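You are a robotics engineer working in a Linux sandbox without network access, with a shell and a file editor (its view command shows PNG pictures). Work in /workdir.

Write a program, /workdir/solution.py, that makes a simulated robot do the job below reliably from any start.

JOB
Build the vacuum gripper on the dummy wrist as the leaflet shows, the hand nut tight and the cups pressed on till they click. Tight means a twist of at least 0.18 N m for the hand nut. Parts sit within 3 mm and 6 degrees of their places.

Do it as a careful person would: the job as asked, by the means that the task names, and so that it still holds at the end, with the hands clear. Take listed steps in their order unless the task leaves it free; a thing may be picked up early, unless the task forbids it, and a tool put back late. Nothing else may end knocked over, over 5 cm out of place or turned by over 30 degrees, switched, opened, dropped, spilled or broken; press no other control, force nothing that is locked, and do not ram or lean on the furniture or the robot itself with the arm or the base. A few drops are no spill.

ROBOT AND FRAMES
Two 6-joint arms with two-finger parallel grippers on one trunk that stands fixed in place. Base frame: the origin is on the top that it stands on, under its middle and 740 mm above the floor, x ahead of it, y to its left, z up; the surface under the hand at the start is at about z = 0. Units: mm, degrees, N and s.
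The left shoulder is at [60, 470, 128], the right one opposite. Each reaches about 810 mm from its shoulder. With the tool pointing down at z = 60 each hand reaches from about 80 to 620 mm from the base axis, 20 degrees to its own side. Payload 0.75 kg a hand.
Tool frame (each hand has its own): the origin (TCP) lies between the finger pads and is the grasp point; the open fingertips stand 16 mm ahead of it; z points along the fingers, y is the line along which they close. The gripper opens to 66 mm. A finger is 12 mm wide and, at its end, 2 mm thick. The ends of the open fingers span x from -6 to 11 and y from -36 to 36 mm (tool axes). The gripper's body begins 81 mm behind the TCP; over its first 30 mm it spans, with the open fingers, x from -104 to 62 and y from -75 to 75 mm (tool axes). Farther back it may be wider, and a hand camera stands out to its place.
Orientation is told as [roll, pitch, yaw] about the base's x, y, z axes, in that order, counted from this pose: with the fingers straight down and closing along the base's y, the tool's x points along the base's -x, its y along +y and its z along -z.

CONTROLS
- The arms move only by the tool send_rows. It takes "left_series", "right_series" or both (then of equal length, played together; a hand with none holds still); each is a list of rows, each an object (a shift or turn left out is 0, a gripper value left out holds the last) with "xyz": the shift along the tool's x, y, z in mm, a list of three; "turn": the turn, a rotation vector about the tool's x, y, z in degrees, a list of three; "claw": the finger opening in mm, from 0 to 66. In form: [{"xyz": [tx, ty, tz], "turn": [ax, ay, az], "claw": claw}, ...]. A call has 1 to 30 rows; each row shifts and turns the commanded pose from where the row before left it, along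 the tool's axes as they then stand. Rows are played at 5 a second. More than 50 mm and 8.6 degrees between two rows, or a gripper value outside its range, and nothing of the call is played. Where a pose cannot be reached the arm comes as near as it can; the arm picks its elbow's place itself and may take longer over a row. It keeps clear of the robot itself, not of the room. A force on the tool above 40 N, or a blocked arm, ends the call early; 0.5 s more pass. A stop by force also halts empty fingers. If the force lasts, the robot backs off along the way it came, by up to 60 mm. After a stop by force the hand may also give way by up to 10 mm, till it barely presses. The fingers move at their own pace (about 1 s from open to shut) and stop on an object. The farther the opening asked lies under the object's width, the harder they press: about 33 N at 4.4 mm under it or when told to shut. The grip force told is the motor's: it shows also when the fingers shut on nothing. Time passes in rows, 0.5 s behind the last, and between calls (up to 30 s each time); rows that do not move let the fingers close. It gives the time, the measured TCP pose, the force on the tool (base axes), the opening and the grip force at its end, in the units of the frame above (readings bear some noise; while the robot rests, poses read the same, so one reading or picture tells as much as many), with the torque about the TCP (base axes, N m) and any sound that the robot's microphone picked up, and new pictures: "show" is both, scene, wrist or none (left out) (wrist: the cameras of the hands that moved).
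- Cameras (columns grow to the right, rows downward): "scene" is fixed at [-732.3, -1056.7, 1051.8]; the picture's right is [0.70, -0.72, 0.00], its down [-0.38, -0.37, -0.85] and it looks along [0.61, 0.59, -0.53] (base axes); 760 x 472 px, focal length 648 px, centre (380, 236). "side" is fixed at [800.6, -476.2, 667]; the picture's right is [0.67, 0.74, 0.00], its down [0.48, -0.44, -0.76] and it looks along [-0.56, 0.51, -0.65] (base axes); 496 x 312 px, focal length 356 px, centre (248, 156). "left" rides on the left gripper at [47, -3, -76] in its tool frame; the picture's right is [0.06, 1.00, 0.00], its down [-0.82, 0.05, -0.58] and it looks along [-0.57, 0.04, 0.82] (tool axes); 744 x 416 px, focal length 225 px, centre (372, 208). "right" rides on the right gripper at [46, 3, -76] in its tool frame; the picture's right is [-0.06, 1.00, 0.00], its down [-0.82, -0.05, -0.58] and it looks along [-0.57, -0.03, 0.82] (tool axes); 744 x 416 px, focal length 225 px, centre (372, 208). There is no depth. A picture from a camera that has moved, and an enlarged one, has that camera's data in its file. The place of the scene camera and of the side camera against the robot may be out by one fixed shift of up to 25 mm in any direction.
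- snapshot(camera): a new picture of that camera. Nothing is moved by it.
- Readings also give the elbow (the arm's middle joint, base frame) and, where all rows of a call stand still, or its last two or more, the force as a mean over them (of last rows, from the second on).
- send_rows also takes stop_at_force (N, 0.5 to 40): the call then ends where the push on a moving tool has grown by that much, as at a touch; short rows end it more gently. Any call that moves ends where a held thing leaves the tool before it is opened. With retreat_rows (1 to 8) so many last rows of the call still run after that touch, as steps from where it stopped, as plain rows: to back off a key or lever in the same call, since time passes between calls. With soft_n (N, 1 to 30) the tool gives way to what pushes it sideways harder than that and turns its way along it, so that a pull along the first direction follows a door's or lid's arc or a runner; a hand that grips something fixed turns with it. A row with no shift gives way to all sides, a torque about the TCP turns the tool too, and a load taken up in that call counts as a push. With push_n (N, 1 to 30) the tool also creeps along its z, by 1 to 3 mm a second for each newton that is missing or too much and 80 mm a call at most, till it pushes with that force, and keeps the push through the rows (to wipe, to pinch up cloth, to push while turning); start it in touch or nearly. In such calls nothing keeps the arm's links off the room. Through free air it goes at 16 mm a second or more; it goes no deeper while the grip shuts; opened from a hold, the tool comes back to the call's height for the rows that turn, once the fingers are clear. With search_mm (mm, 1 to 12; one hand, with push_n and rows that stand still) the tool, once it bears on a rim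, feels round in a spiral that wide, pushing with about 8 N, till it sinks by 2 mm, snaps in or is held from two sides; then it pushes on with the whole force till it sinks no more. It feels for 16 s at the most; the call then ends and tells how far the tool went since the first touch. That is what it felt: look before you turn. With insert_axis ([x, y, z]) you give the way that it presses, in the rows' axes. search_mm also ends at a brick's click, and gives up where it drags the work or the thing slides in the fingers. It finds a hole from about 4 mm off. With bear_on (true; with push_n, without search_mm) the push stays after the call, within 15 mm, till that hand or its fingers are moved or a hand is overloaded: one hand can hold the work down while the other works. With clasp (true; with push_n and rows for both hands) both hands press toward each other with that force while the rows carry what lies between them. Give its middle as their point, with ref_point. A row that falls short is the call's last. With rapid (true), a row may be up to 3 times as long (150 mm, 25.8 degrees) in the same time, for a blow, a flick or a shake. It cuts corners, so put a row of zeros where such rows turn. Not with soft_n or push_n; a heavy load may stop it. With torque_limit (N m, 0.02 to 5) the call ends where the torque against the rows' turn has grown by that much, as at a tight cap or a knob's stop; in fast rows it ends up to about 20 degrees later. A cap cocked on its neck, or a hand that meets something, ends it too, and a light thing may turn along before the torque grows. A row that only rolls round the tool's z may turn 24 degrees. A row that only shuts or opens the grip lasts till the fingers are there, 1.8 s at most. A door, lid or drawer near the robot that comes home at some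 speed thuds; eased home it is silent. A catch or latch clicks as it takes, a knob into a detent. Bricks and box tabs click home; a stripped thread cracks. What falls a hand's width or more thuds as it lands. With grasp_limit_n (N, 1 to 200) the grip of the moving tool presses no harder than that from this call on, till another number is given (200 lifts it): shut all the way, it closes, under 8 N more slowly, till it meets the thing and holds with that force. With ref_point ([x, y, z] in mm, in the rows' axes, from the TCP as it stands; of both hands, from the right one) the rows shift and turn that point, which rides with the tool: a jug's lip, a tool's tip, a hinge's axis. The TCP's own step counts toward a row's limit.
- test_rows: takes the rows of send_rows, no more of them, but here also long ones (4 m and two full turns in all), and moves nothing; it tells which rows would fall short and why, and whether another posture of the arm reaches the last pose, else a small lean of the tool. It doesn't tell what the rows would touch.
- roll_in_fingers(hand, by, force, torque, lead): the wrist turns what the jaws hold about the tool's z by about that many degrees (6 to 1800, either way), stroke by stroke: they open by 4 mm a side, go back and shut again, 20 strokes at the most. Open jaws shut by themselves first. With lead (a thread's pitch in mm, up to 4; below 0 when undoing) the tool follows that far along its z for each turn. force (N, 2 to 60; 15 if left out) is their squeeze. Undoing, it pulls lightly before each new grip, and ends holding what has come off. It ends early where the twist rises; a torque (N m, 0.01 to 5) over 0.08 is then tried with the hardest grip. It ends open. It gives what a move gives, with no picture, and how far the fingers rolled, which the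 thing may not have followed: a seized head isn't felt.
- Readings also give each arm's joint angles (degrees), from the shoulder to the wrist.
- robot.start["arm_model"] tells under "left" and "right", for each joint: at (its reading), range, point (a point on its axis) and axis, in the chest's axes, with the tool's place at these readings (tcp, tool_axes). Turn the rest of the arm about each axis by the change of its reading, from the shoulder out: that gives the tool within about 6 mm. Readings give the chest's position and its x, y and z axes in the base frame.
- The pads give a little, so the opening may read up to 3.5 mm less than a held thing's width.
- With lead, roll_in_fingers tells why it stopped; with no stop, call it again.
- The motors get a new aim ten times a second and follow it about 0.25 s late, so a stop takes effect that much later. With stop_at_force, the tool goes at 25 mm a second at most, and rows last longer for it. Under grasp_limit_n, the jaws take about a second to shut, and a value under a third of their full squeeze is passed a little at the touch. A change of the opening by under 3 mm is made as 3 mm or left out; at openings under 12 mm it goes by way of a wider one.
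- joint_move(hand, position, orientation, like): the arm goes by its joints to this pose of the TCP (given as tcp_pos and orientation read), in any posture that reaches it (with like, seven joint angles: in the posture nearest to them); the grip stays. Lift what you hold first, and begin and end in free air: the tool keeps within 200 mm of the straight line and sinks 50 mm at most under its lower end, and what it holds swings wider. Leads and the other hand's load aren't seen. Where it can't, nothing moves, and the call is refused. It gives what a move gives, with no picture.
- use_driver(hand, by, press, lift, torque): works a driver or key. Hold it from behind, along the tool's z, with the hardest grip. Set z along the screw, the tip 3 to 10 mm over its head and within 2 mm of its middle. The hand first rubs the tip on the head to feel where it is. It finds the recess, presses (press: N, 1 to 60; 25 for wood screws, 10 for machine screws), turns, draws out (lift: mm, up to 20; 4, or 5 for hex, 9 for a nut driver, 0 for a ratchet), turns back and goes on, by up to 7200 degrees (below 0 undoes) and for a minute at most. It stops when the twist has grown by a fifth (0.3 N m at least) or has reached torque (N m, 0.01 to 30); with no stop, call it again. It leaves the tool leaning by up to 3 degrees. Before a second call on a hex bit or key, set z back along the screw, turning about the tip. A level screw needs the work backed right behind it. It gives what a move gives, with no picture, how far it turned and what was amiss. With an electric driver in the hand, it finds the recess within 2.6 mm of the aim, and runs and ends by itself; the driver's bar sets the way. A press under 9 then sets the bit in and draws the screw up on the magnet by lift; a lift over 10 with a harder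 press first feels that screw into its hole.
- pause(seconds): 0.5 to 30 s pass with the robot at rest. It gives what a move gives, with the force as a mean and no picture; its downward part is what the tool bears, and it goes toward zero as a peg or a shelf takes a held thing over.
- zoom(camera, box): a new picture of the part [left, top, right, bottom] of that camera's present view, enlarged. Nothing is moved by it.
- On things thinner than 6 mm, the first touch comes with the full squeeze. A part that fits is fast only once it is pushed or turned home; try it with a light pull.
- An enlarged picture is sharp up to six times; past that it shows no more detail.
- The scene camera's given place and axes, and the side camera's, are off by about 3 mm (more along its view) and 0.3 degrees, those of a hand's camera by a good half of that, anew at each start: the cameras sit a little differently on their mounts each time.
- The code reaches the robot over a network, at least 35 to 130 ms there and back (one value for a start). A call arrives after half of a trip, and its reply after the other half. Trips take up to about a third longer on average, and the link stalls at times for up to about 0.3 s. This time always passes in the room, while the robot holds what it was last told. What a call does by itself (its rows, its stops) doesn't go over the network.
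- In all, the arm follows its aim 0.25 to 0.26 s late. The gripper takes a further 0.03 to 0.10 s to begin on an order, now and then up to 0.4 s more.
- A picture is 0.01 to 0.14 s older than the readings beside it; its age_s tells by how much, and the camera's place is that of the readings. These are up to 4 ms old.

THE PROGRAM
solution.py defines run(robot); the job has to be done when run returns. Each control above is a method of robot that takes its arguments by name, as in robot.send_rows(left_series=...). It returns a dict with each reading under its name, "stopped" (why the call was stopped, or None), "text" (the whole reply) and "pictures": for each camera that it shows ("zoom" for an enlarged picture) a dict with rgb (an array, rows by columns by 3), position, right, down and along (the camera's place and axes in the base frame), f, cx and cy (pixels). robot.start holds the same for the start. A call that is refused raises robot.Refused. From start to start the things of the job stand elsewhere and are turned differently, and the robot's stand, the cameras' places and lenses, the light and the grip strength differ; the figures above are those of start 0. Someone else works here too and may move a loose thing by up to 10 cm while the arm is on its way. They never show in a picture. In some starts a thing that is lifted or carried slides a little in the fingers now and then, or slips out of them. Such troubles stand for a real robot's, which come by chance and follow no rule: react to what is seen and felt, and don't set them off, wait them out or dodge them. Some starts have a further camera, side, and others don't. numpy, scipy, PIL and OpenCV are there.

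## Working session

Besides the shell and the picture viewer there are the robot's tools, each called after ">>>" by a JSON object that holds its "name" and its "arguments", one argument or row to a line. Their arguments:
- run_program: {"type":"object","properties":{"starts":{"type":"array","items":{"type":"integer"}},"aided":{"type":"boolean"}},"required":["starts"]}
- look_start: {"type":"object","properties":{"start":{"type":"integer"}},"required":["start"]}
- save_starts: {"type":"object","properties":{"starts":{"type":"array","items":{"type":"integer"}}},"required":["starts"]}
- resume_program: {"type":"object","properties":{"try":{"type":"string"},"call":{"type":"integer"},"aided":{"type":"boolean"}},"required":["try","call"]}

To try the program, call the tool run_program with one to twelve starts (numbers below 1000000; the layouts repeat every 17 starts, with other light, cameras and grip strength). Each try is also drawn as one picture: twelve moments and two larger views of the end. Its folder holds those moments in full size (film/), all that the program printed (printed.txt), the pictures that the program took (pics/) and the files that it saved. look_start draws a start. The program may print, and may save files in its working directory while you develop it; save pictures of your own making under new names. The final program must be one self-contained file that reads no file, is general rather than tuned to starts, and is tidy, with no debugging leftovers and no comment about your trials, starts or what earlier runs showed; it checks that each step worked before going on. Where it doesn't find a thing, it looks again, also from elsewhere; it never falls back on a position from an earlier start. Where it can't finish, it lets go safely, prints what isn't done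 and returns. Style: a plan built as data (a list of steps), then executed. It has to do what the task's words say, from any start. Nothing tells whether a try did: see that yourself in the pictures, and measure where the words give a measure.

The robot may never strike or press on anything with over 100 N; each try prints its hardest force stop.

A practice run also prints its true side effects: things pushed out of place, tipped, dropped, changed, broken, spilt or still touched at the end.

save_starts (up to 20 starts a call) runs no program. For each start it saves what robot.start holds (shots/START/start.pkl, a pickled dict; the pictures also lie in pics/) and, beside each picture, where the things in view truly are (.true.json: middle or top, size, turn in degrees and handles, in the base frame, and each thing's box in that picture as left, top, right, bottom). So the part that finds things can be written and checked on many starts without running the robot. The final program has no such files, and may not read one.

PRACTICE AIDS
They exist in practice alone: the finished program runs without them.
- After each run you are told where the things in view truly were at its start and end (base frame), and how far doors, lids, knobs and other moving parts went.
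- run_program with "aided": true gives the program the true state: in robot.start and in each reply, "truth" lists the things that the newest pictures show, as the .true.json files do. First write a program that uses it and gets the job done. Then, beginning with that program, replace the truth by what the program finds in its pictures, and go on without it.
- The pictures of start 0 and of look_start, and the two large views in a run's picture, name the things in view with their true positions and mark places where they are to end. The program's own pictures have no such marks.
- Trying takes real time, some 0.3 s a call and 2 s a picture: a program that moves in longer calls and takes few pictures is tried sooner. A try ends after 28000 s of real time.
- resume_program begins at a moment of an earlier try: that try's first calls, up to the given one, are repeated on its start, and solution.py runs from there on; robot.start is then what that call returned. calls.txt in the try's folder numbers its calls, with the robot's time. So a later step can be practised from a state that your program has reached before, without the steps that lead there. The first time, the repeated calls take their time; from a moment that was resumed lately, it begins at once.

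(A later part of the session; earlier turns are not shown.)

```bash
cd /workdir; cat dev/p7_job.py
```

```text
# ---------------------------------------------------------------- the job

ORDER = ([(ADAPTER, 0.0), (MANIFOLD, 0.0)] + [(STEM, x) for x in SOCKETS] + [(STRIP, 0.0), (NUT, 0.0)]
         + [(CUP, x) for x in SOCKETS])
LEANS = (0, 10, 20, 28, 36, 44)
ROLL_END = 155.0
TIGHT = 0.3
# where to try the strip: toward the arm's foot (a push makes the arm creep outward), sideways, and turned
STRIP_TRIALS = ((1.2, 0, 0), (2.2, 0, 0), (1.2, 0, 0.8), (1.2, 0, -0.8), (0, 0, 0), (1.2, 1.2, 0), (1.2, -1.2, 0))

Move = collections.namedtuple("Move", "thing arm pick place cost room")


def still(rows):
    return [{}] * rows


def wound_back(side, T):
    """The pose with the last joint turned back for a whole stroke."""
    return T @ turn(z=-ROLL_END - inverse(side, T)[5])


def plumb(T):
    return pose(swing(T[:3, 2], -UP) @ T[:3, :3], T[:3, 3])


def cheapest(moves):
    return min(filter(None, moves), key=lambda move: move.cost, default=None)


class Job(Bench):

    # ------------------------------------------------------------ choosing a grip

    def repeats(self, T):
        """How often about this hand pose has been tried already."""
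        return sum(np.less(apart(T, before), (15, 20)).all() for before in self.tried)

    def best_hold(self, arm, kind, X, grip, cloud, rise):
        """The cheapest hand pose for a part at X that can go straight up by rise: cost, room, pose."""
        options = []
        for spin in range(0, 360, 15 if kind.round and not lies(X) else 180):
            T = X @ turn(z=spin) @ grip
            low, high = posture(arm.side, T), posture(arm.side, shift(z=rise) @ T)
            if low is not None and high is not None and tilt_of(T) > 115:
                stretch = max(48 - min(low[2], high[2]), 0) + max(20 - min(low[4], high[4]), 0)
                options.append((0.15 * stretch + 0.03 * abs(low[3]) + 0.006 * abs(low[5]) + 3 * self.repeats(T), T))
        best = (math.inf, -math.inf, None)
        cloud = cloud[np.abs(cloud - X[:3, 3] - 100 * UP).max(1) < 300]
        for cost, T in sorted(options, key=lambda option: option[0]):
            if cost > best[0]:
                break
            room = room_along(climb(arm.side, T, 24.0), kind.opening, cloud)
            cost += 0.06 * max(14 - room, 0) ** 2
            if room >= 1 and cost < best[0]:
                best = cost, room, T
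        return best

    def plan_move(self, thing, X, rise=20.0, mounted=None, leans=LEANS):
        """The cheapest arm and grip that take a thing from where it is to X, or None."""
        kind, best = thing.kind, None
        cloud = self.obstacles(thing, mounted)
        above = apply(inv(thing.X), cloud[cloud[:, 2] > thing.cloud[:, 2].max()])
        if thing.upright and kind.shape.distance(above * (1, 1, 0.05)) < 1:
            return None
        tilts = tilt_of(thing.X), tilt_of(X)
        if max(tilts) > 30:
            leans = [np.mean(tilts) + more for more in (0, -5, 5, -10, 10)]
        ways = (0, 90) if kind is ADAPTER else (0,)
        for across, lean, sign, arm in itertools.product(ways, leans, (1, -1), self.arms):
            slants = [abs(tilt - lean) for tilt in tilts]
            depth = min(kind.deepest(thing.X, slants[0]), kind.deepest(X, slants[1]))
            cost = 0.025 * (sum(slants) + 2 * across)
            if depth < 0.5 or lean == 0 > sign or best and cost > best.cost:
                continue
            grip = turn(z=across) @ kind.grip(sign * lean, depth)
            taking, room, pick = self.best_hold(arm, kind, thing.X, grip, cloud, 20)
            if pick is None or best and cost + taking > best.cost:
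                continue
            putting, _, place = self.best_hold(arm, kind, X, grip, cloud, rise)
            if place is not None and not (best and cost + taking + putting > best.cost):
                best = Move(thing, arm, pick, place, cost + taking + putting, room)
        return best

    def plan_mount(self, thing, x, mounted=None, leaning=False):
        """A round part is fitted with plumb fingers if at all possible: a leaning wrist gives way under a push."""
        kind = thing.kind
        if not thing.upright:
            return None
        leans = LEANS if not kind.round or leaning and kind is not NUT else (0,)
        move = self.plan_move(thing, self.seat(kind, x), kind.lift + 16, mounted, leans)
        return move._replace(place=wound_back(move.arm.side, move.place)) if move and kind is NUT else move

    def choose(self, kind, x):
        """The best loose part for this place; looks for one, or stands one up within reach, if need be."""
        for _ in range(5):
            loose = [thing for thing in self.things if thing.kind is kind]
            loose = [thing for thing in loose if thing.middle[2] > ADAPTER.seat] or loose
            move = cheapest(self.plan_mount(thing, x) for thing in loose)
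            if not loose:
                self.survey((kind,))
            elif move or not any(self.move_aside(thing, x) for thing in loose):
                move = move or cheapest(self.plan_mount(thing, x, leaning=True) for thing in loose)
                if move:
                    return move
                self.make_room(loose[0])
        raise Trouble("no %s was found within reach" % kind.name)

    # ------------------------------------------------------------ taking a part and putting it down

    def take(self, move):
        arm, thing, kind = move.arm, move.thing, move.thing.kind
        in_hand = inv(move.pick) @ thing.X
        self.tried.append(move.pick)
        self.use(arm)
        arm.claw(kind.opening)
        self.travel(arm, raised(arm.side, move.pick, thing.cloud[:, 2].max() - move.pick[2, 3] + FINGERTIP + 22))
        was = thing.middle
        there = self.recheck(arm, thing)
        if not there or np.linalg.norm(thing.middle - was) > 6 + move.room / 2:
            if not there:
                self.things.remove(thing)
                self.look_round(arm, kind, was)
            raise Trouble("the %s is no longer where it was" % kind.name)
        grip = thing.X @ inv(in_hand)
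        over = raised(arm.side, grip, arm.T[2, 3] - grip[2, 3] - 8)
        arm.follow(arm.line(over) + arm.line(shift(z=10) @ grip, 8.0, over))
        arm.sink(grip, (4, 0))
        arm.settle(grip, in_hand @ shift(z=kind.grip_z), (1.5, 1.5, 1.2, 1.2, 2.0), 2)
        if arm.force[2] > 7:
            arm.ease()
        arm.held, arm.in_hand = thing, inv(arm.T) @ thing.X
        self.things.remove(thing)
        arm.claw(0)
        if not self.grips(arm):
            raise Trouble("the %s was not gripped" % kind.name)
        arm.rise(15)

    def grips(self, arm):
        kind = arm.held.kind
        return (0.45 if kind is CUP else 0.7) * kind.width - 2 < arm.gap < kind.width + 2

    def tool_for(self, arm, X, like):
        """The tool pose that brings the held part to X, spun about the part's axis to be near the pose like."""
        spin = yaw_of(inv(X) @ like @ arm.in_hand)
        return X @ turn(z=spin if arm.held.kind.round else 180 * round(spin / 180)) @ inv(arm.in_hand)

    def let_go(self, arm, rise, opening=None):
        arm.claw(opening or arm.held.kind.opening)
        arm.held = None
        arm.rise(rise)

    def set_down(self, arm, X, place):
        """Stand the held part on the table at X."""
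        thing = arm.held
        self.travel(arm, raised(arm.side, place, 30))
        self.sight_held(arm)
        goal = self.tool_for(arm, X, place)
        arm.sink(goal, (12, 5))
        arm.settle(goal, arm.in_hand, (4, 4, 1, 1, 3), 2)
        arm.lower(goal, force=7)
        arm.ease()
        thing.X = shift(*(arm.T @ arm.in_hand - X)[:2, 3]) @ X
        self.leave(arm)

    def leave(self, arm, opening=None):
        """Let go of a part that rests on the table, and see where it has come to be."""
        thing = arm.held
        self.let_go(arm, thing.cloud[:, 2].max() + 15, opening)
        self.things.append(thing)
        if not self.recheck(arm, thing):
            self.things.remove(thing)
            self.look_round(arm, thing.kind, thing.middle)

    def bare_spots(self, thing):
        """Places on the table with room for this thing, the handiest first."""
        cloud = self.obstacles(thing, ORDER)
        spots = np.array(list(itertools.product(range(120, 421, 20), range(-360, 361, 20))), float)
        room = cKDTree(cloud[cloud[:, 2] < 150, :2]).query(spots)[0] - thing.kind.size[0] / 2
        cost = (np.linalg.norm(spots - thing.X[:2, 3], axis=1) + 8 * np.maximum(60 - room, 0)
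                + np.linalg.norm(spots - self.reckoning.wrist()[:2, 3], axis=1))
        return [spots[k] for k in np.argsort(cost) if room[k] > min(25, room.max() - 5)]

    def move_aside(self, thing, x):
        """Move a part to a bare spot, and upright or one step nearer to that, so that it can go on to its place."""
        kind, spots = thing.kind, self.bare_spots(thing)
        goals = [standing(*spot, yaw_of(thing.X)) for spot in spots[:120:3] if tilt_of(thing.X) < 150]
        if kind.round and not thing.upright:
            goals = goals[::3] + [standing(*spot, yaw) @ kind.rests[1]
                                  for spot in spots[:90:9] for yaw in range(0, 360, 45)]
        best = None
        for number, X in enumerate(goals):
            if best and best[0] < 0.15 * number + 1:
                break
            move = self.plan_move(thing, X)
            if move is None:
                continue
            was, thing.X = thing.X, X
            if thing.upright:
                onward = self.plan_mount(thing, x, ORDER[:ORDER.index((kind, x))])
            else:
                onward = self.plan_move(thing, standing(*thing.middle[:2]))
            thing.X = was
            if onward and onward.room > (10 if kind.round and not lies(X) else 2):
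                cost = move.cost + onward.cost + 0.15 * number
                best = best if best and best[0] < cost else (cost, move, X)
        if best:
            _, move, X = best
            self.take(move)
            self.set_down(move.arm, X, move.place)
        return bool(best)

    def next_place(self, thing):
        """The nearest of the free places for this kind of part."""
        free = [x for kind, x in ORDER if kind is thing.kind and (kind, x) not in self.mounted]
        return min(free, key=lambda x: np.linalg.norm(self.seat(thing.kind, x)[:3, 3] - thing.middle))

    def ways_out(self, thing, cloud):
        """Free ways along the table for a part, at right angles to jaws that can close on it: cost, heading, shift."""
        kind = thing.kind
        others = cKDTree(cloud[:, :2])
        cloud = cloud[cloud[:, 2] > thing.cloud[:, 2].min() + 5]
        least = min(kind.shape.distance(apply(inv(shift(z=4) @ thing.X), cloud)), 0) - 2
        for heading in yaw_of(thing.X) + np.arange(0, 360, 15 if kind.round else 90 if kind is ADAPTER else 180):
            for far in range(15, 181, 15):
                way = rot_z(heading)[:, 0] * far
                if kind.shape.distance(apply(inv(shift(*way + 4 * UP) @ thing.X), cloud)) < least:
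                    break
                rim, middle = (others.query((points + way)[:, :2])[0].min() for points in (thing.cloud, [thing.middle]))
                if far % 30 == 0 and rim > 8 and in_work_area(thing.middle + way):
                    yield 0.02 * far + 0.1 * (max(40 - rim, 0) + max(75 - middle, 0)), heading, way

    def plan_draw(self, thing):
        """The best way to reach in low for a part, or for a bar's end, and draw it out: arm, pose, opening, shift."""
        kind, best = thing.kind, (math.inf, None)
        cloud = self.obstacles(thing)
        cloud = cloud[np.abs(cloud - thing.middle).max(1) < 450]
        for cost, heading, way in sorted(self.ways_out(thing, cloud), key=lambda option: option[0]):
            opening = min(np.ptp(thing.cloud @ rot_z(heading)[:, 1]) + 14, 66)
            ends = (0, 40, 80) if kind.long else (0,)
            for end, lean, flip, arm in itertools.product(ends, (0, 15, 30, 40, 48), (1, -1), self.arms):
                at = apply(thing.X, (end * np.sign(way @ thing.X[:3, 0]), 0, kind.shape.middle))
                depth = min(5, (at[2] - 1.5 - 6 * math.sin(math.radians(lean))) / math.cos(math.radians(lean)))
                T = hand_at(*at, heading + 90 + 90 * flip, flip * lean) @ shift(-kind.pad, 0, depth - FINGERTIP)
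                path = [shift(*way * s + 4 * UP) @ T for s in np.linspace(0, 1, 6)]
                total = cost + 0.02 * lean + 3 * self.repeats(T)
                if total > best[0] or depth < -1 or any(posture(arm.side, P, 2) is None for P in path):
                    continue
                room = room_along([T] + path + climb(arm.side, path[-1], 24.0), opening, cloud)
                total += 0.06 * max(10 - room, 0) ** 2
                if room >= 1 and total < best[0]:
                    best = total, (arm, T, opening, way)
        return best[1]

    def draw_out(self, thing):
        """Draw a part that cannot be lifted where it is into the open; whether there was a way."""
        plan = self.plan_draw(thing)
        if plan is None:
            return False
        arm, grip, opening, way = plan
        self.tried.append(grip)
        self.use(arm)
        arm.claw(opening)
        self.travel(arm, shift(*way + 15 * UP) @ grip)
        arm.sink(shift(*way) @ grip, (8, 4))
        arm.slide(shift(z=4) @ grip, 8.0, free=False)
        arm.sink(grip, (0,), free=False)
        arm.held, arm.in_hand = thing, inv(arm.T) @ thing.X
        self.things.remove(thing)
        arm.claw(0)
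        arm.slide(shift(z=4) @ grip, 4.0, free=False)
        arm.slide(shift(*way + 4 * UP) @ grip, 8.0, free=False)
        down = shift(*way - thing.cloud[:, 2].min() * UP)
        arm.lower(down @ grip, force=7)
        arm.ease()
        thing.X = down @ thing.X
        self.leave(arm, opening)
        return True

    def topple(self, thing):
        """Tip a bar that stands on its side back onto its foot, with the shut fingers; whether there was a way."""
        cloud, top = self.obstacles(thing), thing.cloud[:, 2].max()
        for lean, along, flip, arm in itertools.product((0, 20, 35), (0, 50, -50), (0, 180), self.arms):
            at = apply(thing.X, (along, 0, thing.kind.shape.middle))
            T = hand_at(*at[:2], top - 7, yaw_of(thing.X) + flip, lean) @ shift(z=-FINGERTIP)
            path = [shift(*thing.X[:3, 2] * s) @ T for s in (25, 0, -22)]
            if (not self.repeats(T) and all(posture(arm.side, P, 5) is not None for P in path)
                    and room_along(climb(arm.side, path[0]) + path, 0, cloud) > 5):
                self.tried.append(T)
                self.use(arm)
                arm.claw(0)
                self.travel(arm, shift(z=25) @ path[0])
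                arm.sink(path[0], (10, 0))
                arm.slide(path[-1], 3.0, free=False)
                arm.rise(60)
                arm.claw(thing.kind.opening)
                self.things.remove(thing)
                self.look_round(arm, thing.kind, thing.middle)
                return True
        return False

    def make_room(self, thing):
        """For a part that the hand cannot get at: tip it over, move a small neighbour away, or draw it out."""
        def gap(other):
            return thing.kind.shape.distance(apply(inv(thing.X), other.cloud))

        near = sorted((t for t in self.things if t.kind.round and t is not thing and gap(t) < 45), key=gap)
        if not (abs(thing.X[2, 1]) > 0.9 and self.topple(thing)
                or any(self.move_aside(t, self.next_place(t)) for t in near) or self.draw_out(thing)):
            self.things = [t for t in self.things if t.kind is REST]
            self.survey()
            raise Trouble("the %s cannot be reached" % thing.kind.name)

    def clear_site(self):
        """Move away the small parts that the build would come to overhang or crowd."""
        def in_the_way(thing):
            along, across, _ = np.abs(apply(inv(self.reckoning.wrist()), thing.cloud)).min(0)
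            return thing.kind.round and along < 125 and across < 32

        for _ in range(8):
            if not any(self.move_aside(t, self.next_place(t)) for t in self.things[:] if in_the_way(t)):
                return

    # ------------------------------------------------------------ fitting a part

    def height(self, arm, goal):
        """How far the held part is above its seat."""
        return (arm.T @ arm.in_hand)[2, 3] - (goal @ arm.in_hand)[2, 3]

    def astray(self, arm, goal):
        """How far the held part is beside its seat."""
        return np.linalg.norm(((arm.T - goal) @ arm.in_hand)[:2, 3])

    def line_up(self, move, x):
        """Bring the part just over its first touch, by sight; the tool's pose with the part seated."""
        arm, kind = move.arm, move.thing.kind
        view_from = shift(z=kind.lift + 18) @ self.tool_for(arm, self.seat(kind, x), move.place)
        if not kind.round:
            aside = self.reckoning.wrist()[:3, 1] * (kind.width / 2 + 38)
            view_from = shift(*aside * -np.sign(aside[0])) @ view_from
        self.travel(arm, raised(arm.side, view_from, 0))
        if not self.sight_held(arm) or tilt_of(move.place @ arm.in_hand) > (8 if kind is NUT else 12):
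            raise Trouble("the %s has shifted in the fingers" % kind.name)
        X = self.sight_site(arm, x)
        entry = apply(X, (x, 0, kind.seat + kind.lift))
        goal = self.tool_for(arm, standing(*entry[:2], yaw_of(X), entry[2] - kind.lift), move.place)
        arm.slide(shift(z=kind.lift + 18) @ goal)
        arm.sink(goal, kind.lift + np.array([12, 7, 4]))
        arm.settle(goal, arm.in_hand, (0.8, 0.8, 1.0, 1.0, 0.7))
        return goal

    def slip_on(self, arm, goal, play):
        """Lower the part lightly, and feel for the hole where it stops; whether it came within play of its seat."""
        kind = arm.held.kind
        arm.lower(goal, kind.lift - 5)
        if self.height(arm, goal) > play:
            arm.press(9, still(3), search_mm=3)
        if not kind.round and play < self.height(arm, goal) < kind.lift - 6:
            up = arm.T[:3, :3].T @ UP
            arm.press(7, [{"turn": (up * a).tolist()} for a in [0.5] * 6 + [-0.5] * 12 + [0.5] * 6 + [0] * 6])
        return self.height(arm, goal) < play and self.astray(arm, goal) < 4.5

    def thread_on(self, arm, goal):
        """Lower the strip over the stems, lifting it and trying close by where it catches; whether it is down."""
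        seated = goal @ arm.in_hand
        inward = unit((SHOULDER[arm.side] - seated[:3, 3]) * (1, 1, 0))
        for back, aside, spin in STRIP_TRIALS:
            trial = shift(*back * inward + aside * np.cross(UP, inward)) @ seated @ turn(z=spin) @ inv(arm.in_hand)
            arm.sink(trial, [arm.over(trial) - 2], free=False)
            arm.settle(trial, arm.in_hand, (0.7, 0.7, 1.0, 1.0, 0.5), 2)
            arm.lower(trial, STRIP.lift - 12, 9)
            if self.height(arm, goal) < 2.5:
                return self.astray(arm, goal) < 4.5
            arm.ease()
            arm.rise(8)
        return False

    def click_on(self, arm, goal):
        """Push the held cup harder and harder till it clicks or the fingers slide; whether it is on its stem."""
        if not self.slip_on(arm, goal, 3.5):
            return False
        on_stem = (arm.T @ arm.in_hand - goal @ arm.in_hand)[:2, 3]
        for force in (12, 18, 23, 28):
            if not arm.heard and self.height(arm, goal) > -6 and self.astray(arm, goal) < 6:
                arm.bear(shift(*on_stem, self.height(arm, goal)) @ goal, arm.in_hand, force)
        arm.ease()
        if arm.heard:
            return True
        return self.sight_held(arm) and self.astray(arm, goal) < 4 and tilt_of(arm.T @ arm.in_hand) < 8

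    def press_cup(self, arm, X):
        """Press with the fingertips on a cup that sits on its stem, till it clicks."""
        tip = shift(CUP.pad, 0, FINGERTIP)
        goal = pose(plumb(arm.T)[:3, :3], apply(X, (0, 0, CUP.size[2]))) @ inv(tip)
        arm.claw(14)
        self.travel(arm, shift(z=18) @ goal)
        arm.sink(goal, (10, 4))
        arm.settle(goal, tip, (1, 1, 1, 1, 5))
        arm.lower(goal)
        for force in (16, 22, 27, 32):
            if not arm.heard and arm.over(goal) > -8:
                arm.bear(shift(z=arm.over(goal)) @ goal, tip, force)
        arm.ease()
        arm.rise(30)
        arm.claw(CUP.opening)

    def start_nut(self, arm, goal, feel):
        """Set the nut on the stud and give it a first turn; whether it then holds against a light pull."""
        arm.lower(goal)
        if feel:
            arm.press(4, still(3), search_mm=2)
            arm.sink(arm.T, (-5,), free=False)
        arm.roll(ROLL_END)
        before = self.height(arm, goal)
        arm.slide(shift(z=7) @ arm.T, 2.0, free=False)
        return self.height(arm, goal) - before < 4

    def sits(self, kind, x, X):
        """Whether a part at X is at its place; the nut may still be high on the stud."""
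        off = (X - self.seat(kind, x)) @ (0, 0, kind.shape.middle, 1)
        return math.hypot(*off[:2]) < 4.5 and off[2] < (10 if kind is NUT else 3.5) and tilt_of(X) < 6

    def mount(self, kind, x):
        """Take a part, fit it at its place, let go and see that it sits."""
        move = self.choose(kind, x)
        arm = move.arm
        self.take(move)
        for attempt in range(6):
            goal = self.line_up(move, x)
            arm.heard = ""
            if kind is NUT:
                on = self.start_nut(arm, goal, attempt % 2)
            elif kind is STRIP:
                on = self.thread_on(arm, goal)
            else:
                on = self.click_on(arm, goal) if kind is CUP else self.slip_on(arm, goal, 2.5)
            arm.ease()
            if on:
                break
            arm.rise(kind.lift + 20 - self.height(arm, goal))
        else:
            raise Trouble("the %s does not go on" % kind.name)
        self.let_go(arm, kind.size[2] + 20)
        X = self.sight_seated(arm, kind, x)
        if X is not None and kind is CUP and not arm.heard:
            self.press_cup(arm, X)
            X = self.sight_seated(arm, kind, x)
        if X is not None and not self.sits(kind, x, X):
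            self.sight_site(arm, x, [(kind.shape, X)])
            X = self.sight_seated(arm, kind, x)
        if X is None:
            self.look_round(arm, kind, self.seat(kind, x)[:3, 3])
            raise Trouble("the %s is not at its place" % kind.name)
        if not self.sits(kind, x, X) or kind is CUP and not arm.heard:
            self.things.append(Thing(kind, X))
            raise Trouble("the %s does not sit right" % kind.name)
        self.mounted.append((kind, x))

    def turn_nut(self, arm, at):
        """Run the nut down stroke by stroke, then turn on in small steps till it is tight."""
        snug = False
        for _ in range(16):
            arm.roll(-ROLL_END)
            for _ in range(2):
                if np.linalg.norm(arm.T[:3, 3] - at) > 2.2:
                    arm.slide(pose(plumb(arm.T)[:3, :3], at), 3.0)
            arm.claw(0)
            if abs(arm.gap - NUT.width) > 5:
                raise Trouble("the hand nut is not between the fingers")
            if snug or arm.roll(ROLL_END, 16.0, torque_limit=0.12):
                twists = [0.0]
                while len(twists) < 30 and arm.aim[5] < ROLL_END + 10:
                    arm.roll(arm.aim[5] + 3)
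                    twists.append(arm.twisting())
                    if min(twists[-2:]) > TIGHT:
                        return
            snug = arm.twisting() > 0.12
            arm.claw(NUT.opening)
        raise Trouble("the hand nut does not get tight")

    def tighten(self):
        """Screw the started nut down till it is tight, and see that it then sits on the strip."""
        if (NUT, 0) not in self.mounted:
            self.mount(NUT, 0.0)
        cloud, grip = self.obstacles(mounted=ORDER[:ORDER.index((NUT, 0))]), NUT.grip(0, 3.0)
        holds = [(self.best_hold(arm, NUT, self.seat(NUT, 0), grip, cloud, 25), arm) for arm in self.arms]
        (_, _, T), arm = min(holds, key=lambda hold: hold[0][0])
        self.use(arm)
        arm.claw(NUT.opening)
        self.travel(arm, raised(arm.side, wound_back(arm.side, T), 36))
        X = self.sight_seated(arm, NUT, 0)
        if X is None:
            self.mounted.remove((NUT, 0))
            raise Trouble("the hand nut is not on the stud")
        T = wound_back(arm.side, pose(T[:3, :3], (*X[:2, 3], T[2, 3])))
        self.travel(arm, shift(z=22) @ T)
        arm.sink(T, (10, 4, 0))
        self.turn_nut(arm, T[:3, 3])
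        arm.ease()
        arm.claw(NUT.opening)
        arm.rise(38)
        self.sight_site(arm, 0)
        X = self.sight_seated(arm, NUT, 0)
        if X is None or X[2, 3] > NUT.seat + 2.5:
            raise Trouble("the hand nut is not down on the strip")

    # ------------------------------------------------------------ after trouble

    def put_away(self, arm):
        """Put the held part on a bare spot, as nearly upright as the way that it sits in the fingers allows."""
        thing, kind = arm.held, arm.held.kind
        self.sight_held(arm)
        grip = inv(arm.in_hand)
        to_plumb = rotvec(swing(grip[:3, 2], -UP))
        cloud, spots = self.obstacles(), self.bare_spots(thing)[:200:4]
        for share, spot in itertools.product((0, 0.2, 0.5, 1), spots):
            rest = turn(*share * to_plumb)
            lowest = apply(rest, [*kind.shape.cloud, apply(grip, (0, 0, FINGERTIP + 1))])[:, 2].min()
            for yaw in (yaw_of(thing.X),) if kind.long else (0, 45, 90, 135):
                X = standing(*spot, yaw, -lowest) @ rest
                place = self.best_hold(arm, kind, X, grip, cloud, 30)[2]
                if place is not None:
                    return self.set_down(arm, X, place)
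        raise Trouble("there is no room to put the %s down" % kind.name)

    def recover(self):
        """Get the working hand empty and clear."""
        arm = self.busy
        if arm is None:
            return
        arm.rest()
        thing, at = arm.held, arm.T[:3, 3]
        up = max(CARRY_HEIGHT - 30 - at[2], 5)
        if thing is None:
            if arm.squeezing:
                arm.claw(min(arm.gap + 14, 66))
        elif self.grips(arm):
            arm.rise(up)
            self.put_away(arm)
        else:
            self.let_go(arm, up)
            self.look_round(arm, thing.kind, at)

    def clear_hands(self):
        for arm in sorted(self.arms, key=lambda a: a is not self.busy):
            self.park(arm)


Step = collections.namedtuple("Step", "name action arguments")


def fitting(kind, x=0.0):
    return Step("fit the %s" % kind.name + (" at %+.0f mm" % x if x else ""), Job.mount, (kind, x))


PLAN = [Step("find the dummy wrist", Job.calibrate, ()),
        Step("find the leaflet", Job.find_leaflet, ()),
        Step("find the parts", Job.survey, ()),
        Step("clear the site", Job.clear_site, ()),
        fitting(ADAPTER),
        fitting(MANIFOLD),
        *[fitting(STEM, x) for x in SOCKETS],
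        fitting(STRIP),
        fitting(NUT),
        Step("tighten the hand nut", Job.tighten, ()),
        *[fitting(CUP, x) for x in SOCKETS],
        Step("clear the hands", Job.clear_hands, ())]


def carry_out(job, step, tries=6):
    """Do a step, starting it afresh after trouble; whether it got done."""
    troubled = False
    for _ in range(tries):
        try:
            if troubled:
                job.recover()
            step.action(job, *step.arguments)
            return True
        except (Trouble, job.robot.Refused) as trouble:
            print("%s: %s" % (step.name, trouble))
            troubled = True
    return False


def run(robot):
    job = Job(robot)
    for number, step in enumerate(PLAN):
        if not carry_out(job, step):
            carry_out(job, Step("let go", Job.recover, ()), 2)
            carry_out(job, PLAN[-1], 2)
            print("Not done:", "; ".join(left.name for left in PLAN[number:-1]))
            return
    print("The vacuum gripper is built.")
```

```bash
cd /workdir; cat dev/p6_job.py dev/p3_parts.py
```

```text
# ---------------------------------------------------------------- the bench: what stands where, and getting about

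CARRY_HEIGHT = 190.0
SURVEY = ((230, -24), (250, -8), (270, 9), (290, 26))


def hand_at(x, y, z, yaw=0.0, lean=0.0):
    return standing(x, y, yaw, z) @ turn(y=-lean) @ pose(TOOL_DOWN)


def clearance(T, gap, cloud):
    """The room that the hand has at this pose; its body needs more than the fingers, most at the arms' feet."""
    near = apply(inv(T), cloud[np.abs(cloud - T[:3, 3] + 90 * T[:3, 2]).max(1) < 175])
    x, y, z = apply(T, BODY.cloud).T
    feet = min(np.hypot(np.hypot(x - a, y - b), np.maximum(z - 110, 0)).min() for a, b, _ in SHOULDER.values())
    return min(hand_shape(round(gap)).distance(near), BODY.distance(near) - 5, z.min() - 5,
               np.interp(feet, (98, 118, 218), (0, 2, 102)))


def room_along(poses, gap, cloud):
    """The least room that the hand has on a way, as far as it gets."""
    room = math.inf
    for T in poses:
        room = min(room, clearance(T, gap, cloud))
        if room < 1:
            break
    return room


def climb(side, T, step=18.0):
    """Poses from T straight up to the carrying height."""
    height = max(CARRY_HEIGHT - T[2, 3], 0)
    poses = [raised(side, T, h) for h in np.linspace(0, height, math.ceil(height / step) + 1)[1:]]
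    return [T] + [P for P in poses if P is not None]


def assembled(mounted):
    """The dummy wrist with these parts on it, as one shape."""
    shape = Shape(25, 2.0).add(WRIST.shape)
    for kind, x in mounted:
        shape.add(kind.shape, x, kind.seat)
    return shape


class Bench:
    def __init__(self, robot):
        self.robot, self.reckoning = robot, Reckoning()
        self.arms = [Arm(robot, side, self.reckoning) for side in ("left", "right")]
        self.things, self.mounted, self.wrist_found, self.leaflet = [], [], False, None
        self.tint, self.busy, self.tried = {}, None, []

    def seat(self, kind, x):
        return self.reckoning.wrist() @ shift(x, 0, kind.seat)

    def build(self, mounted=None):
        return assembled(self.mounted if mounted is None else mounted), self.reckoning.wrist()

    def landmark(self, place):
        """What a part at this place has to fit, and what else may hide it: the strip has too much play to go by."""
        top = [(kind, x) for kind, x in self.mounted if kind not in (ADAPTER, STRIP)]
        shape = Shape(80, 1.0) if top else Shape(40, 1.5)
        shape.add(WRIST.shape if not top or place == 0 and (STRIP, 0) in self.mounted else STUD)
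        for kind, x in top:
            shape.add(kind.shape, x, kind.seat)
        return shape, [(kind.shape, self.seat(kind, x)) for kind, x in self.mounted if (kind, x) not in top]

    def scenery(self):
        robot = [(POLE, np.eye(4))] + [(ARM_FOOT, shift(*shoulder[:2])) for shoulder in SHOULDER.values()]
        return robot + ([(LEAFLET, self.leaflet)] if self.leaflet is not None else [])

    def obstacles(self, but=None, mounted=None):
        shapes = self.scenery() + [self.build(mounted)] + [(t.kind.shape, t.X) for t in self.things if t is not but]
        return np.vstack([apply(X, shape.cloud) for shape, X in shapes])

    def screens(self, arm, but=None):
        """What may hide a loose thing from this arm's camera."""
        return [arm.hand(), self.build()] + [(t.kind.shape, t.X) for t in self.things if t is not but and t.kind.round]

    def use(self, arm):
        """Make room for this arm."""
        if self.busy not in (None, arm):
            self.park(self.busy)
        self.busy = arm

    def park(self, arm):
        y = SHOULDER[arm.side][1]
        self.travel(arm, hand_at(270, 0.85 * y, 280, -0.04 * y))

    def travel(self, arm, goal):
        """Up, across by the joints (round the tall things if need be) and down."""
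        arm.reading_for(goal)
        if np.linalg.norm((goal - arm.T)[:2, 3]) < 25 and apart(goal, arm.T)[1] < 15:
            return arm.slide(goal, 18.0)
        up = [arm.reading_for(T) for T in climb(arm.side, arm.T)]
        down = [arm.reading_for(T) for T in climb(arm.side, goal)[::-1]]
        tall = np.vstack([apply(X, shape.cloud) for shape, X in self.scenery()])
        offsets, best = self.reckoning.offsets(arm.side), None
        for pull in (0, 15, 30, 45):
            via = (up[-1] + down[0]) / 2 + pull * np.array([0, -1, 0.8, 0, 0.2, 0])
            across = [a + (b - a) * s for a, b in ((up[-1], via), (via, down[0])) for s in np.linspace(0, 1, 7)[1:]]
            room = min(self.room(arm, forward(arm.side, q + offsets), tall) for q in across[1:-2])
            if best is None or room > best[0]:
                best = room, via
            if room > 25:
                break
        arm.follow(up[1:] + [best[1]] + down, pace=0.9)

    def room(self, arm, T, cloud):
        room = clearance(T, arm.gap, cloud)
        if arm.held is not None:
            room = min(room, arm.held.kind.shape.distance(apply(inv(T @ arm.in_hand), cloud)))
        return room

    def hover(self, arm, at, back, z, yaw=0.0, lean=0.0):
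        """Hold the hand over a spot, drawn back toward its shoulder; whether the arm can."""
        out = unit((at - SHOULDER[arm.side]) * (1, 1, 0))
        heading = math.degrees(math.atan2(out[1], out[0]))
        T = raised(arm.side, hand_at(*(at - back * out)[:2], z, heading + yaw, lean), 0)
        tall = np.vstack([apply(X, shape.cloud) for shape, X in self.scenery()])
        if T is None or posture(arm.side, T) is None or clearance(T, 66, tall) < 15:
            return False
        self.travel(arm, T)
        return True

    # ------------------------------------------------------------ looking

    def find_wrist(self, arm):
        """Find the dummy wrist from above, with a camera whose pose is still rough."""
        for x, lean in ((250, -2), (230, -18), (280, 14), (200, -30)):
            self.travel(arm, hand_at(x, math.copysign(150, SHOULDER[arm.side][1]), 300, 0, lean))
            view = arm.look()
            self.tint.setdefault(arm.side, table_tint(view, [arm.hand()]))
            found = []
            for pixels, _ in blobs(view, self.tint[arm.side], WRIST, open_ground(view, [arm.hand()])):
                guesses = [X for z in (-15, 10) for X in guesses_from(view, pixels, WRIST, shift(z=z))]
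                found.append(locate(view, WRIST.shape, guesses, 25, (30, 30, 30, 6, 6, 8), [arm.hand()]))
            for rough in sorted(found, key=lambda f: -f.score)[:2]:
                close = arm.look(apply(rough.X, WRIST.shape.cloud), 15)
                fit = locate(close, WRIST.shape, [rough.X], 8, (20, 20, 30, 6, 6, 6), [arm.hand()])
                if fit.score < GOOD_FIT:
                    continue
                towards = self.reckoning.x[32] if self.wrist_found else 90
                fit.X = fit.X @ turn(z=180 * (abs(wrap(yaw_of(fit.X) - towards)) > 90))
                if not self.wrist_found:
                    self.reckoning.x[30:] = fit.X[0, 3], fit.X[1, 3], yaw_of(fit.X)
                if self.reckoning.observe(arm, close, WRIST.shape, fit):
                    self.wrist_found = True
                    return
        raise Trouble("the dummy wrist was not found")

    def sight_build(self, arm, view, place=0.0, reach=6.0, wide=1.0, screens=()):
        """Fit the build in this picture and correct the reckoning by it; its pose, or None."""
        (shape, others), X = self.landmark(place), self.reckoning.wrist()
        others += [arm.hand(), *screens] + ([(arm.held.kind.shape, arm.T @ arm.in_hand)] if arm.held else [])
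        fit = locate(view, shape, [X], reach, wide * np.array([4, 4, 3, 1, 1, 1]), others)
        if fit.score > GOOD_FIT and self.reckoning.observe(arm, view, shape, fit):
            return fit.X
        return None

    def sight_site(self, arm, x, screens=()):
        """The pose of the build, from a close look around this place on it."""
        shape, X = self.build()
        view = arm.look(apply(X, shape.cloud[np.abs(shape.cloud[:, 0] - x) < 60]), 8)
        seen = self.sight_build(arm, view, x, screens=screens)
        return X if seen is None else seen

    def calibrate(self):
        """Show each hand's camera the dummy wrist from several postures."""
        for arm in sorted(self.arms, key=lambda a: -abs(a.T[1, 3])):
            self.park(arm)
            arm.rest()
        for arm in self.arms:
            self.use(arm)
            self.find_wrist(arm)
            seen = 0
            for stance in ((60, 220, 0, 10), (30, 190, 70, 0), (30, 190, -70, 0), (90, 150, 0, 35), (0, 170, 0, 0)):
                if self.hover(arm, self.reckoning.wrist()[:3, 3], *stance):
                    view = arm.look(apply(self.reckoning.wrist(), WRIST.shape.cloud), 20)
                    seen += self.sight_build(arm, view, reach=25, wide=3) is not None
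            if seen < 2:
                raise Trouble("the dummy wrist was not seen well enough")

    def find_leaflet(self):
        guesses = [standing(x, y, yaw) for y in range(-350, 351, 70) for x in range(380, 621, 40)
                   for yaw in range(-24, 25, 8)]
        guesses.sort(key=lambda X: abs(X[1, 3]))
        for arm, y, lean in itertools.product(self.arms[::-1], (70, 200), (44, 34)):
            self.use(arm)
            self.travel(arm, hand_at(220, math.copysign(y, SHOULDER[arm.side][1]), 320, 0, lean))
            fit = locate(arm.look(), LEAFLET, guesses, 45, (40, 40, 6, 1, 1, 6), [arm.hand()], keep=6)
            if fit.score > 0.5:
                self.leaflet = standing(fit.X[0, 3], fit.X[1, 3], yaw_of(fit.X))
                return

    def fit_part(self, arm, view, kind, guesses, reach, spread, others, shape=None, **options):
        """Fit a part by its edges and by its colour; a bar that fits poorly is also tried one hole farther on."""
        shape, share = shape or kind.shape, COLOURS[kind.colour][-1]
        masks = [colour_mask(view, self.tint[arm.side], kind.colour, gloss) for gloss in (0, 1)]

        def judge(X):
            return min(colour_match(view, masks, shape, X, arm.hand()) / share, 1.0) if share else 1.0

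        fits = [locate(view, shape, guesses, reach, spread, others, judge=judge, **options)]
        if kind.long and 0.4 < fits[0].score < SURE_FIT:
            fits += [locate(view, shape, [fits[0].X @ shift(along)], 8, spread, others, judge=judge, **options)
                     for along in (-40, 40)]
        return max(fits, key=lambda f: f.score)

    def known(self, colour, at):
        return any(t.kind.colour == colour and np.linalg.norm((t.middle - at)[:2]) < 18 + t.kind.size[0] / 4
                   for t in self.things)

    def identify(self, arm, view, pixels, kind, reach, levels, lost):
        """Fit a thing to a patch of a picture in each way of resting at these levels; a lost one also at any slant."""
        best, close, others = Fit(None), None, self.screens(arm)
        for level, rest in itertools.product(levels, kind.rests):
            guesses = guesses_from(view, pixels, kind, rest, level)
            close = close or arm.look(apply(guesses[0], kind.shape.cloud), reach + 5)
            fit = self.fit_part(arm, close, kind, guesses, reach, (reach, reach, 5, 1.5, 1.5, 6), others, level=True)
            X = shift(z=-level) @ fit.X
            fit.score -= 0.03 * max(unrest(X, kind.nearest_rest(X)) - 5, 0)
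            best = max(best, fit, key=lambda f: f.score)
            if best.score > SURE_FIT:
                return best
        if lost:
            fit = self.fit_part(arm, close, kind, propped_guesses(view, pixels, kind, levels), reach,
                                (reach, reach, 15, 10, 10, 8), others, level=True, keep=16)
            if fit.score > max(best.score + 0.08, 0.72):
                best = fit
                best.X = fit.X @ turn(z=kind.round * math.degrees(math.atan2(-fit.X[2, 1], -fit.X[2, 0])))
        return best

    def scan(self, arm, kinds, on_build=False):
        """Add the things of these kinds that this arm's camera sees on the table and, if asked, on the build."""
        view, passed, levels = arm.look(), [self.build()], [0.0]
        if on_build:
            passed = [(kind.shape, self.seat(kind, x)) for kind, x in self.mounted if kind in kinds]
            passed += [self.build([])] * (STRIP in kinds)
            levels += [PLATE] + sorted({kind.seat + kind.size[2] for kind, _ in self.mounted if kind is not ADAPTER})
        ground = open_ground(view, [arm.hand()] + passed + self.scenery())
        for kind in kinds:
            for pixels, whole in blobs(view, self.tint[arm.side], kind, ground):
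                points = on_level(view, pixels, 15)
                if self.known(kind.colour, (points.min(0) + points.max(0)) / 2):
                    continue
                fit = self.identify(arm, view, pixels, kind, 20 if whole else 45, levels, lost=len(kinds) == 1)
                thing, needed = Thing(kind, fit.X), GOOD_FIT if whole and not on_build else 0.7
                if fit.score > needed and not self.known(kind.colour, thing.middle):
                    self.things.append(thing)
                    if kind is STRIP and fit.X[2, 3] > 7 and not any(t.kind is REST for t in self.things):
                        self.things.append(Thing(REST, fit.X @ inv(STRIP.rests[0])))

    def survey(self, kinds=KINDS):
        for arm in sorted(self.arms, key=lambda a: a is not self.busy):
            self.use(arm)
            for x, lean in SURVEY:
                self.travel(arm, hand_at(x, math.copysign(200, SHOULDER[arm.side][1]), 300, 0, lean))
                self.scan(arm, kinds)

    def look_round(self, arm, kind, at):
        """Look for a thing that is not where it was, from above that spot and then from all sides of the build."""
        count, site = len(self.things), self.reckoning.wrist()[:3, 3]
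        for stance in ((40, 250, 0, 10), (40, 230, 90, 10), (40, 230, -90, 10)):
            if len(self.things) == count and self.hover(arm, at, *stance):
                self.scan(arm, (kind,))
        for stance in ((110, 220, 0, 25), (0, 230, 90, 10), (0, 230, -90, 10), (-70, 230, 0, -10)):
            if len(self.things) == count and self.hover(arm, site, *stance):
                self.scan(arm, (kind,), on_build=True)

    def recheck(self, arm, thing):
        """Look closely at a thing under the hand and correct its place; whether it is still there."""
        kind, others = thing.kind, self.screens(arm, thing)
        view = arm.look(thing.cloud, 14)
        about = shift(*thing.middle)
        guesses = [about @ turn(z=a) @ inv(about) @ thing.X for a in (0, -3, 3)[:1 if kind.round else 3]]
        fit = self.fit_part(arm, view, kind, guesses, 14, (14, 14, 5, 1.5, 1.5, 6), others, level=True)
        if fit.score < GOOD_FIT:
            return False
        level = kind.nearest_rest(fit.X)[2, 3]
        free = refine(view, kind.shape, fit.X, (5, 5, 10, 4, 4, 4), others, reaches=(0.7, 0.5))
        thing.X = fit.X
        off_plate = WRIST.shape.distance(apply(inv(self.reckoning.wrist()), thing.cloud)) > 5
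        if (off_plate and free.score > GOOD_FIT and tilt_of(free.X) < 3 and abs(free.X[2, 3] - level) < 4
                and self.reckoning.observe(arm, view, kind.shape, free, level)):
            middle = apply(free.X, (0, 0, kind.shape.middle))
            thing.X = standing(*middle[:2], yaw_of(free.X), middle[2] - kind.shape.middle)
        return True

    def sight_held(self, arm):
        """Look how the part sits in the fingers: as it was taken, slid down or swung; whether it is seen there."""
        kind, X = arm.held.kind, arm.T @ arm.in_hand
        if kind.round:
            X = X @ turn(z=math.degrees(math.atan2(arm.in_hand[1, 1], arm.in_hand[1, 0])) - 90)
        shapes = [Squashed(kind.shape, (1, y, 1)) for y in np.arange(1.0, 0.55, -0.06)] if kind is CUP else [kind.shape]
        slid = [shift(z=-down) @ X for down in (4, 8, 12)]
        swung = [X @ shift(z=kind.grip_z) @ turn(y=a) @ shift(z=-kind.grip_z) for a in range(-80, 81, 8)]
        spread, best = (3, 2, 3, 1.5, 4, 1.5), Fit(None)
        for guesses, reach, keep in (([X], 6, 3), (slid, 8, 5), (swung, 18, 6)):
            view = arm.look(apply(guesses[len(guesses) // 2], kind.shape.cloud), reach + 1)
            for shape in shapes:
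                fit = self.fit_part(arm, view, kind, guesses, reach, spread, [arm.hand()], shape, keep=keep)
                best = max(best, fit, key=lambda f: f.score)
            if best.score > 0.7:
                break
        if best.score > GOOD_FIT:
            arm.in_hand = inv(arm.T) @ best.X
        return best.score > GOOD_FIT

    def sight_seated(self, arm, kind, x):
        """The pose of a part that was let go at its place, or None."""
        for stance, reach in ((None, 5), ((30, 200, 0, 10), 15), ((30, 200, 80, 10), 15), ((30, 200, -80, 10), 15)):
            if stance is None or self.hover(arm, self.seat(kind, x)[:3, 3], *stance):
                X = self.seat(kind, x)
                view = arm.look(apply(X, kind.shape.cloud), reach + 7)
                guesses = [shift(z=z) @ X for z in np.arange(0, kind.lift if stance or kind is NUT else 1, 6)]
                rest = self.build([part for part in self.mounted if part != (kind, x)])
                fit = self.fit_part(arm, view, kind, guesses, reach, (3, 3, 5, 3, 3, 3), [arm.hand(), rest])
                if fit.score > GOOD_FIT:
                    return fit.X
        return None


# ---------------------------------------------------------------- the parts and the hand

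SOCKETS = (87.0, 47.0, -47.0, -87.0)
PLATE = 7.7
STUD = Shape().cone(42, 98.5, 3.9, rims=(0, 0)).cone(98.5, 100, 3.9, 2.96, rims=(0, 1), limbs=False)


def wrist_shape():
    s = Shape(25, 2.5).box(109.75, 89.72, 0, PLATE, foot=False).cone(PLATE, 33, 25.1, rims=(0, 0)).cone(33, 42, 31.5)
    s.add(STUD)
    for x in (-1, 1):
        s.cone(42, 67.5, 3, x=19 * x, rims=(0, 0)).cone(67.5, 69, 3, 1.95, x=19 * x, rims=(0, 1), limbs=False)
        s.ring(10.6, 4, 45.2 * x, 35.1).ring(10.6, 4, 45.2 * x, -35.1)
    return s


def drilled_bar(length, width, height, holes, step=2.5):
    s = Shape(height / 2, step).box(length, width, 0, height)
    for x, r in holes:
        for at in {x, -x}:
            s.ring(height, r, at)
    return s


def stem_shape():
    s = Shape(25, 1.0, 0.5).cone(0, 11.34, 5.91, rims=(1, 0)).ring(4.03, 5.91).ring(6.13, 5.91)
    s.cone(11.34, 15.46, 9).cone(15.46, 41, 5, rims=(0, 0)).cone(41, 42.68, 5, 4.07, rims=(0, 1), limbs=False)
    return s.cone(42.68, 49.5, 3.49, rims=(0, 0)).cone(49.5, 51, 3.49, 2.48, rims=(0, 1), limbs=False).ring(51, 1.44)


def nut_shape():
    s = Shape(9, 1.2, 0.6).cone(0, 6.2, 7.75, rims=(1, 0)).cone(6.2, 17.6, 14)
    return s.cone(17.6, 18, 14, 4.26, rims=(0, 1), limbs=False)


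def cup_shape():
    s = Shape(12, 1.2, 0.6).cone(0, 8, 7.8, rims=(1, 0)).cone(8, 13, 7.8, 13.45, rims=(0, 1))
    return s.cone(13, 18, 13.45, 8, rims=(0, 0), limbs=False).cone(18, 24, 8, 15, rims=(0, 1), limbs=False)


def leaflet_shape():
    """The leaning sheet with its printed grid; the origin is under the middle of its lower edge."""
    def at(y, up):
        return apply(shift(z=4) @ turn(y=28), (0, y, up))

    s = Shape(100, 8.0, 3.0)
    s.lines += [(at(y, 0), at(y, 297)) for y in (-210, 210)] + [(at(-210, up), at(210, up)) for up in (0, 297)]
    s.lines += [(at(y, 8), at(y, 269)) for y in (-67, 67)] + [(at(-201, up), at(201, up)) for up in (95, 182, 269)]
    s.hull([corner for y in (-212, 212) for corner in (at(y, -2) + (0.5, 0, 0), at(y, 299) + (0.5, 0, 0), (190, y, 0))])
    s.cloud = np.array([at(y, up) for y in range(-210, 211, 15) for up in range(0, 301, 15)]
                       + [(x, y, z) for x in range(20, 191, 17) for y in (-210, 210) for z in range(0, x, 17)])
    return s


FINGERTIP = 15.5
FINGER = ((FINGERTIP, -3, 9, 2), (-5, -11, 13, 8), (-25, -19, 20, 14), (-47, -28, 28, 19), (-75, -21, 21, 19))


@functools.lru_cache(maxsize=None)
def hand_shape(gap):
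    """The two fingers in the tool frame."""
    s = Shape(step=6.0)
    for side in (-1, 1):
        s.hull([(x, side * (gap / 2 + y), z) for z, x0, x1, thick in FINGER for x in (x0, x1) for y in (0, thick)])
    return s


# the rest of the gripper: rail, camera, bracket and wrist
BODY = (Shape(step=6.0).box(44, 152, -98, -74).box(42, 22, -96, -71, x=42).box(78, 48, -136, -92, x=-79)
        .box(76, 70, -235, -86, x=-3))
LEAFLET = leaflet_shape()
POLE = Shape(step=5.0).cone(0, 120, 48).cone(120, 450, 25, x=-15)
ARM_FOOT = Shape(step=5.0).cone(0, 9, 107).cone(9, 75, 72).cone(75, 160, 62)


class Kind:
    """A kind of thing: its looks, its ways of resting, its grip, and the heights of its first touch and its seat."""

    def __init__(self, name, shape, colour, levels=(0.0,), tilts=(), rolls=(), width=0.0, grip=(0, 0), pad=2.5,
                 seat=0.0, entry=0.0):
        self.name, self.shape, self.colour = name, shape, colour
        self.width, (self.grip_z, self.grip_depth), self.pad = width, grip, pad
        self.seat, self.lift = seat, entry - seat
        self.round, self.opening = not shape.boxes, min(width + 14, 66)
        self.size = np.ptp(shape.cloud, axis=0)
        self.long = self.size[0] > 150
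        self.rests = [shift(z=level) for level in levels]
        self.rests += [self.resting(T) for T in [turn(y=a) for a in tilts] + [turn(x=a) for a in rolls]]

    def resting(self, T):
        """The part so turned, with its middle over the origin and its lowest point on the table."""
        T = T @ shift(z=-self.shape.middle)
        return shift(z=-apply(T, self.shape.cloud)[:, 2].min()) @ T

    def nearest_rest(self, X):
        return min(self.rests, key=lambda rest: unrest(X, rest))

    def grip(self, lean, depth):
        """The tool's pose in the part's frame: leaning by that angle, its tips that far past the gripped spot."""
        return shift(z=self.grip_z) @ turn(y=-lean) @ pose(TOOL_DOWN) @ shift(-self.pad, 0, depth - FINGERTIP)

    def deepest(self, X, slant):
        """How far past the gripped spot fingers of that slant may go without coming under the part at X."""
        height = apply(X, (0, 0, self.grip_z))[2] - apply(X, self.shape.cloud)[:, 2].min()
        return min(self.grip_depth, (height - 0.8 - 6 * math.sin(math.radians(slant))) / math.cos(math.radians(slant)))


WRIST = Kind("dummy wrist", wrist_shape(), "grey")
HOLDER = Kind("stem holder", drilled_bar(170, 40, 17, ((20, 6.5), (60, 6.5))), "grey")
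REST = Kind("strip rest", Shape(7).box(170, 16, 0, 4).box(16, 50, 0, 14, x=68).box(16, 50, 0, 14, x=-68), "wood")
ADAPTER = Kind("adapter", drilled_bar(58, 49.9, 15.8, ((0, 4.46), (19, 3.47)), 2.0), "orange",
               tilts=(90,), rolls=(90,), width=58, grip=(10, 6.5), seat=42, entry=100)
MANIFOLD = Kind("manifold", drilled_bar(200, 36, 21.9, ((0, 4.14), (19, 3.1), (47, 6.04), (87, 6.04)))
                .box(224, 12, 5, 17, edges=False), "blue",
                rolls=(90, -90), width=36, grip=(13, 9), seat=58, entry=100)
STEM = Kind("stem", stem_shape(), "brass", tilts=(99,), width=10, grip=(32, 8.5), seat=68.6, entry=80)
STRIP = Kind("clamp strip", drilled_bar(200, 26, 8, ((0, 4.4), (47, 5.5), (87, 5.5))), "grey", levels=(14, 0),
             width=26, grip=(5, 5), seat=84.1, entry=119.6)
NUT = Kind("hand nut", nut_shape(), "red", tilts=(90, 45, 180), width=28, grip=(12, 4), pad=0.0, seat=92, entry=100)
CUP = Kind("cup", cup_shape(), "green", tilts=(82, 66.5, 180), width=30, grip=(17, 8), seat=109.6, entry=118.6)
KINDS = (ADAPTER, MANIFOLD, STEM, STRIP, NUT, CUP, HOLDER)


def tilt_of(X):
    return angle_between(X[:3, 2], UP)


def unrest(X, rest):
    """How far a pose is from a way of resting, in height and tilt."""
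    return abs(X[2, 3] - rest[2, 3]) + abs(tilt_of(X) - tilt_of(rest))


def lies(X):
    return 30 < tilt_of(X) < 150


class Thing:
    def __init__(self, kind, X):
        self.kind, self.X = kind, X

    @property
    def middle(self):
        return apply(self.X, (0, 0, self.kind.shape.middle))

    @property
    def cloud(self):
        return apply(self.X, self.kind.shape.cloud)

    @property
    def upright(self):
        return tilt_of(self.X) < 30
```

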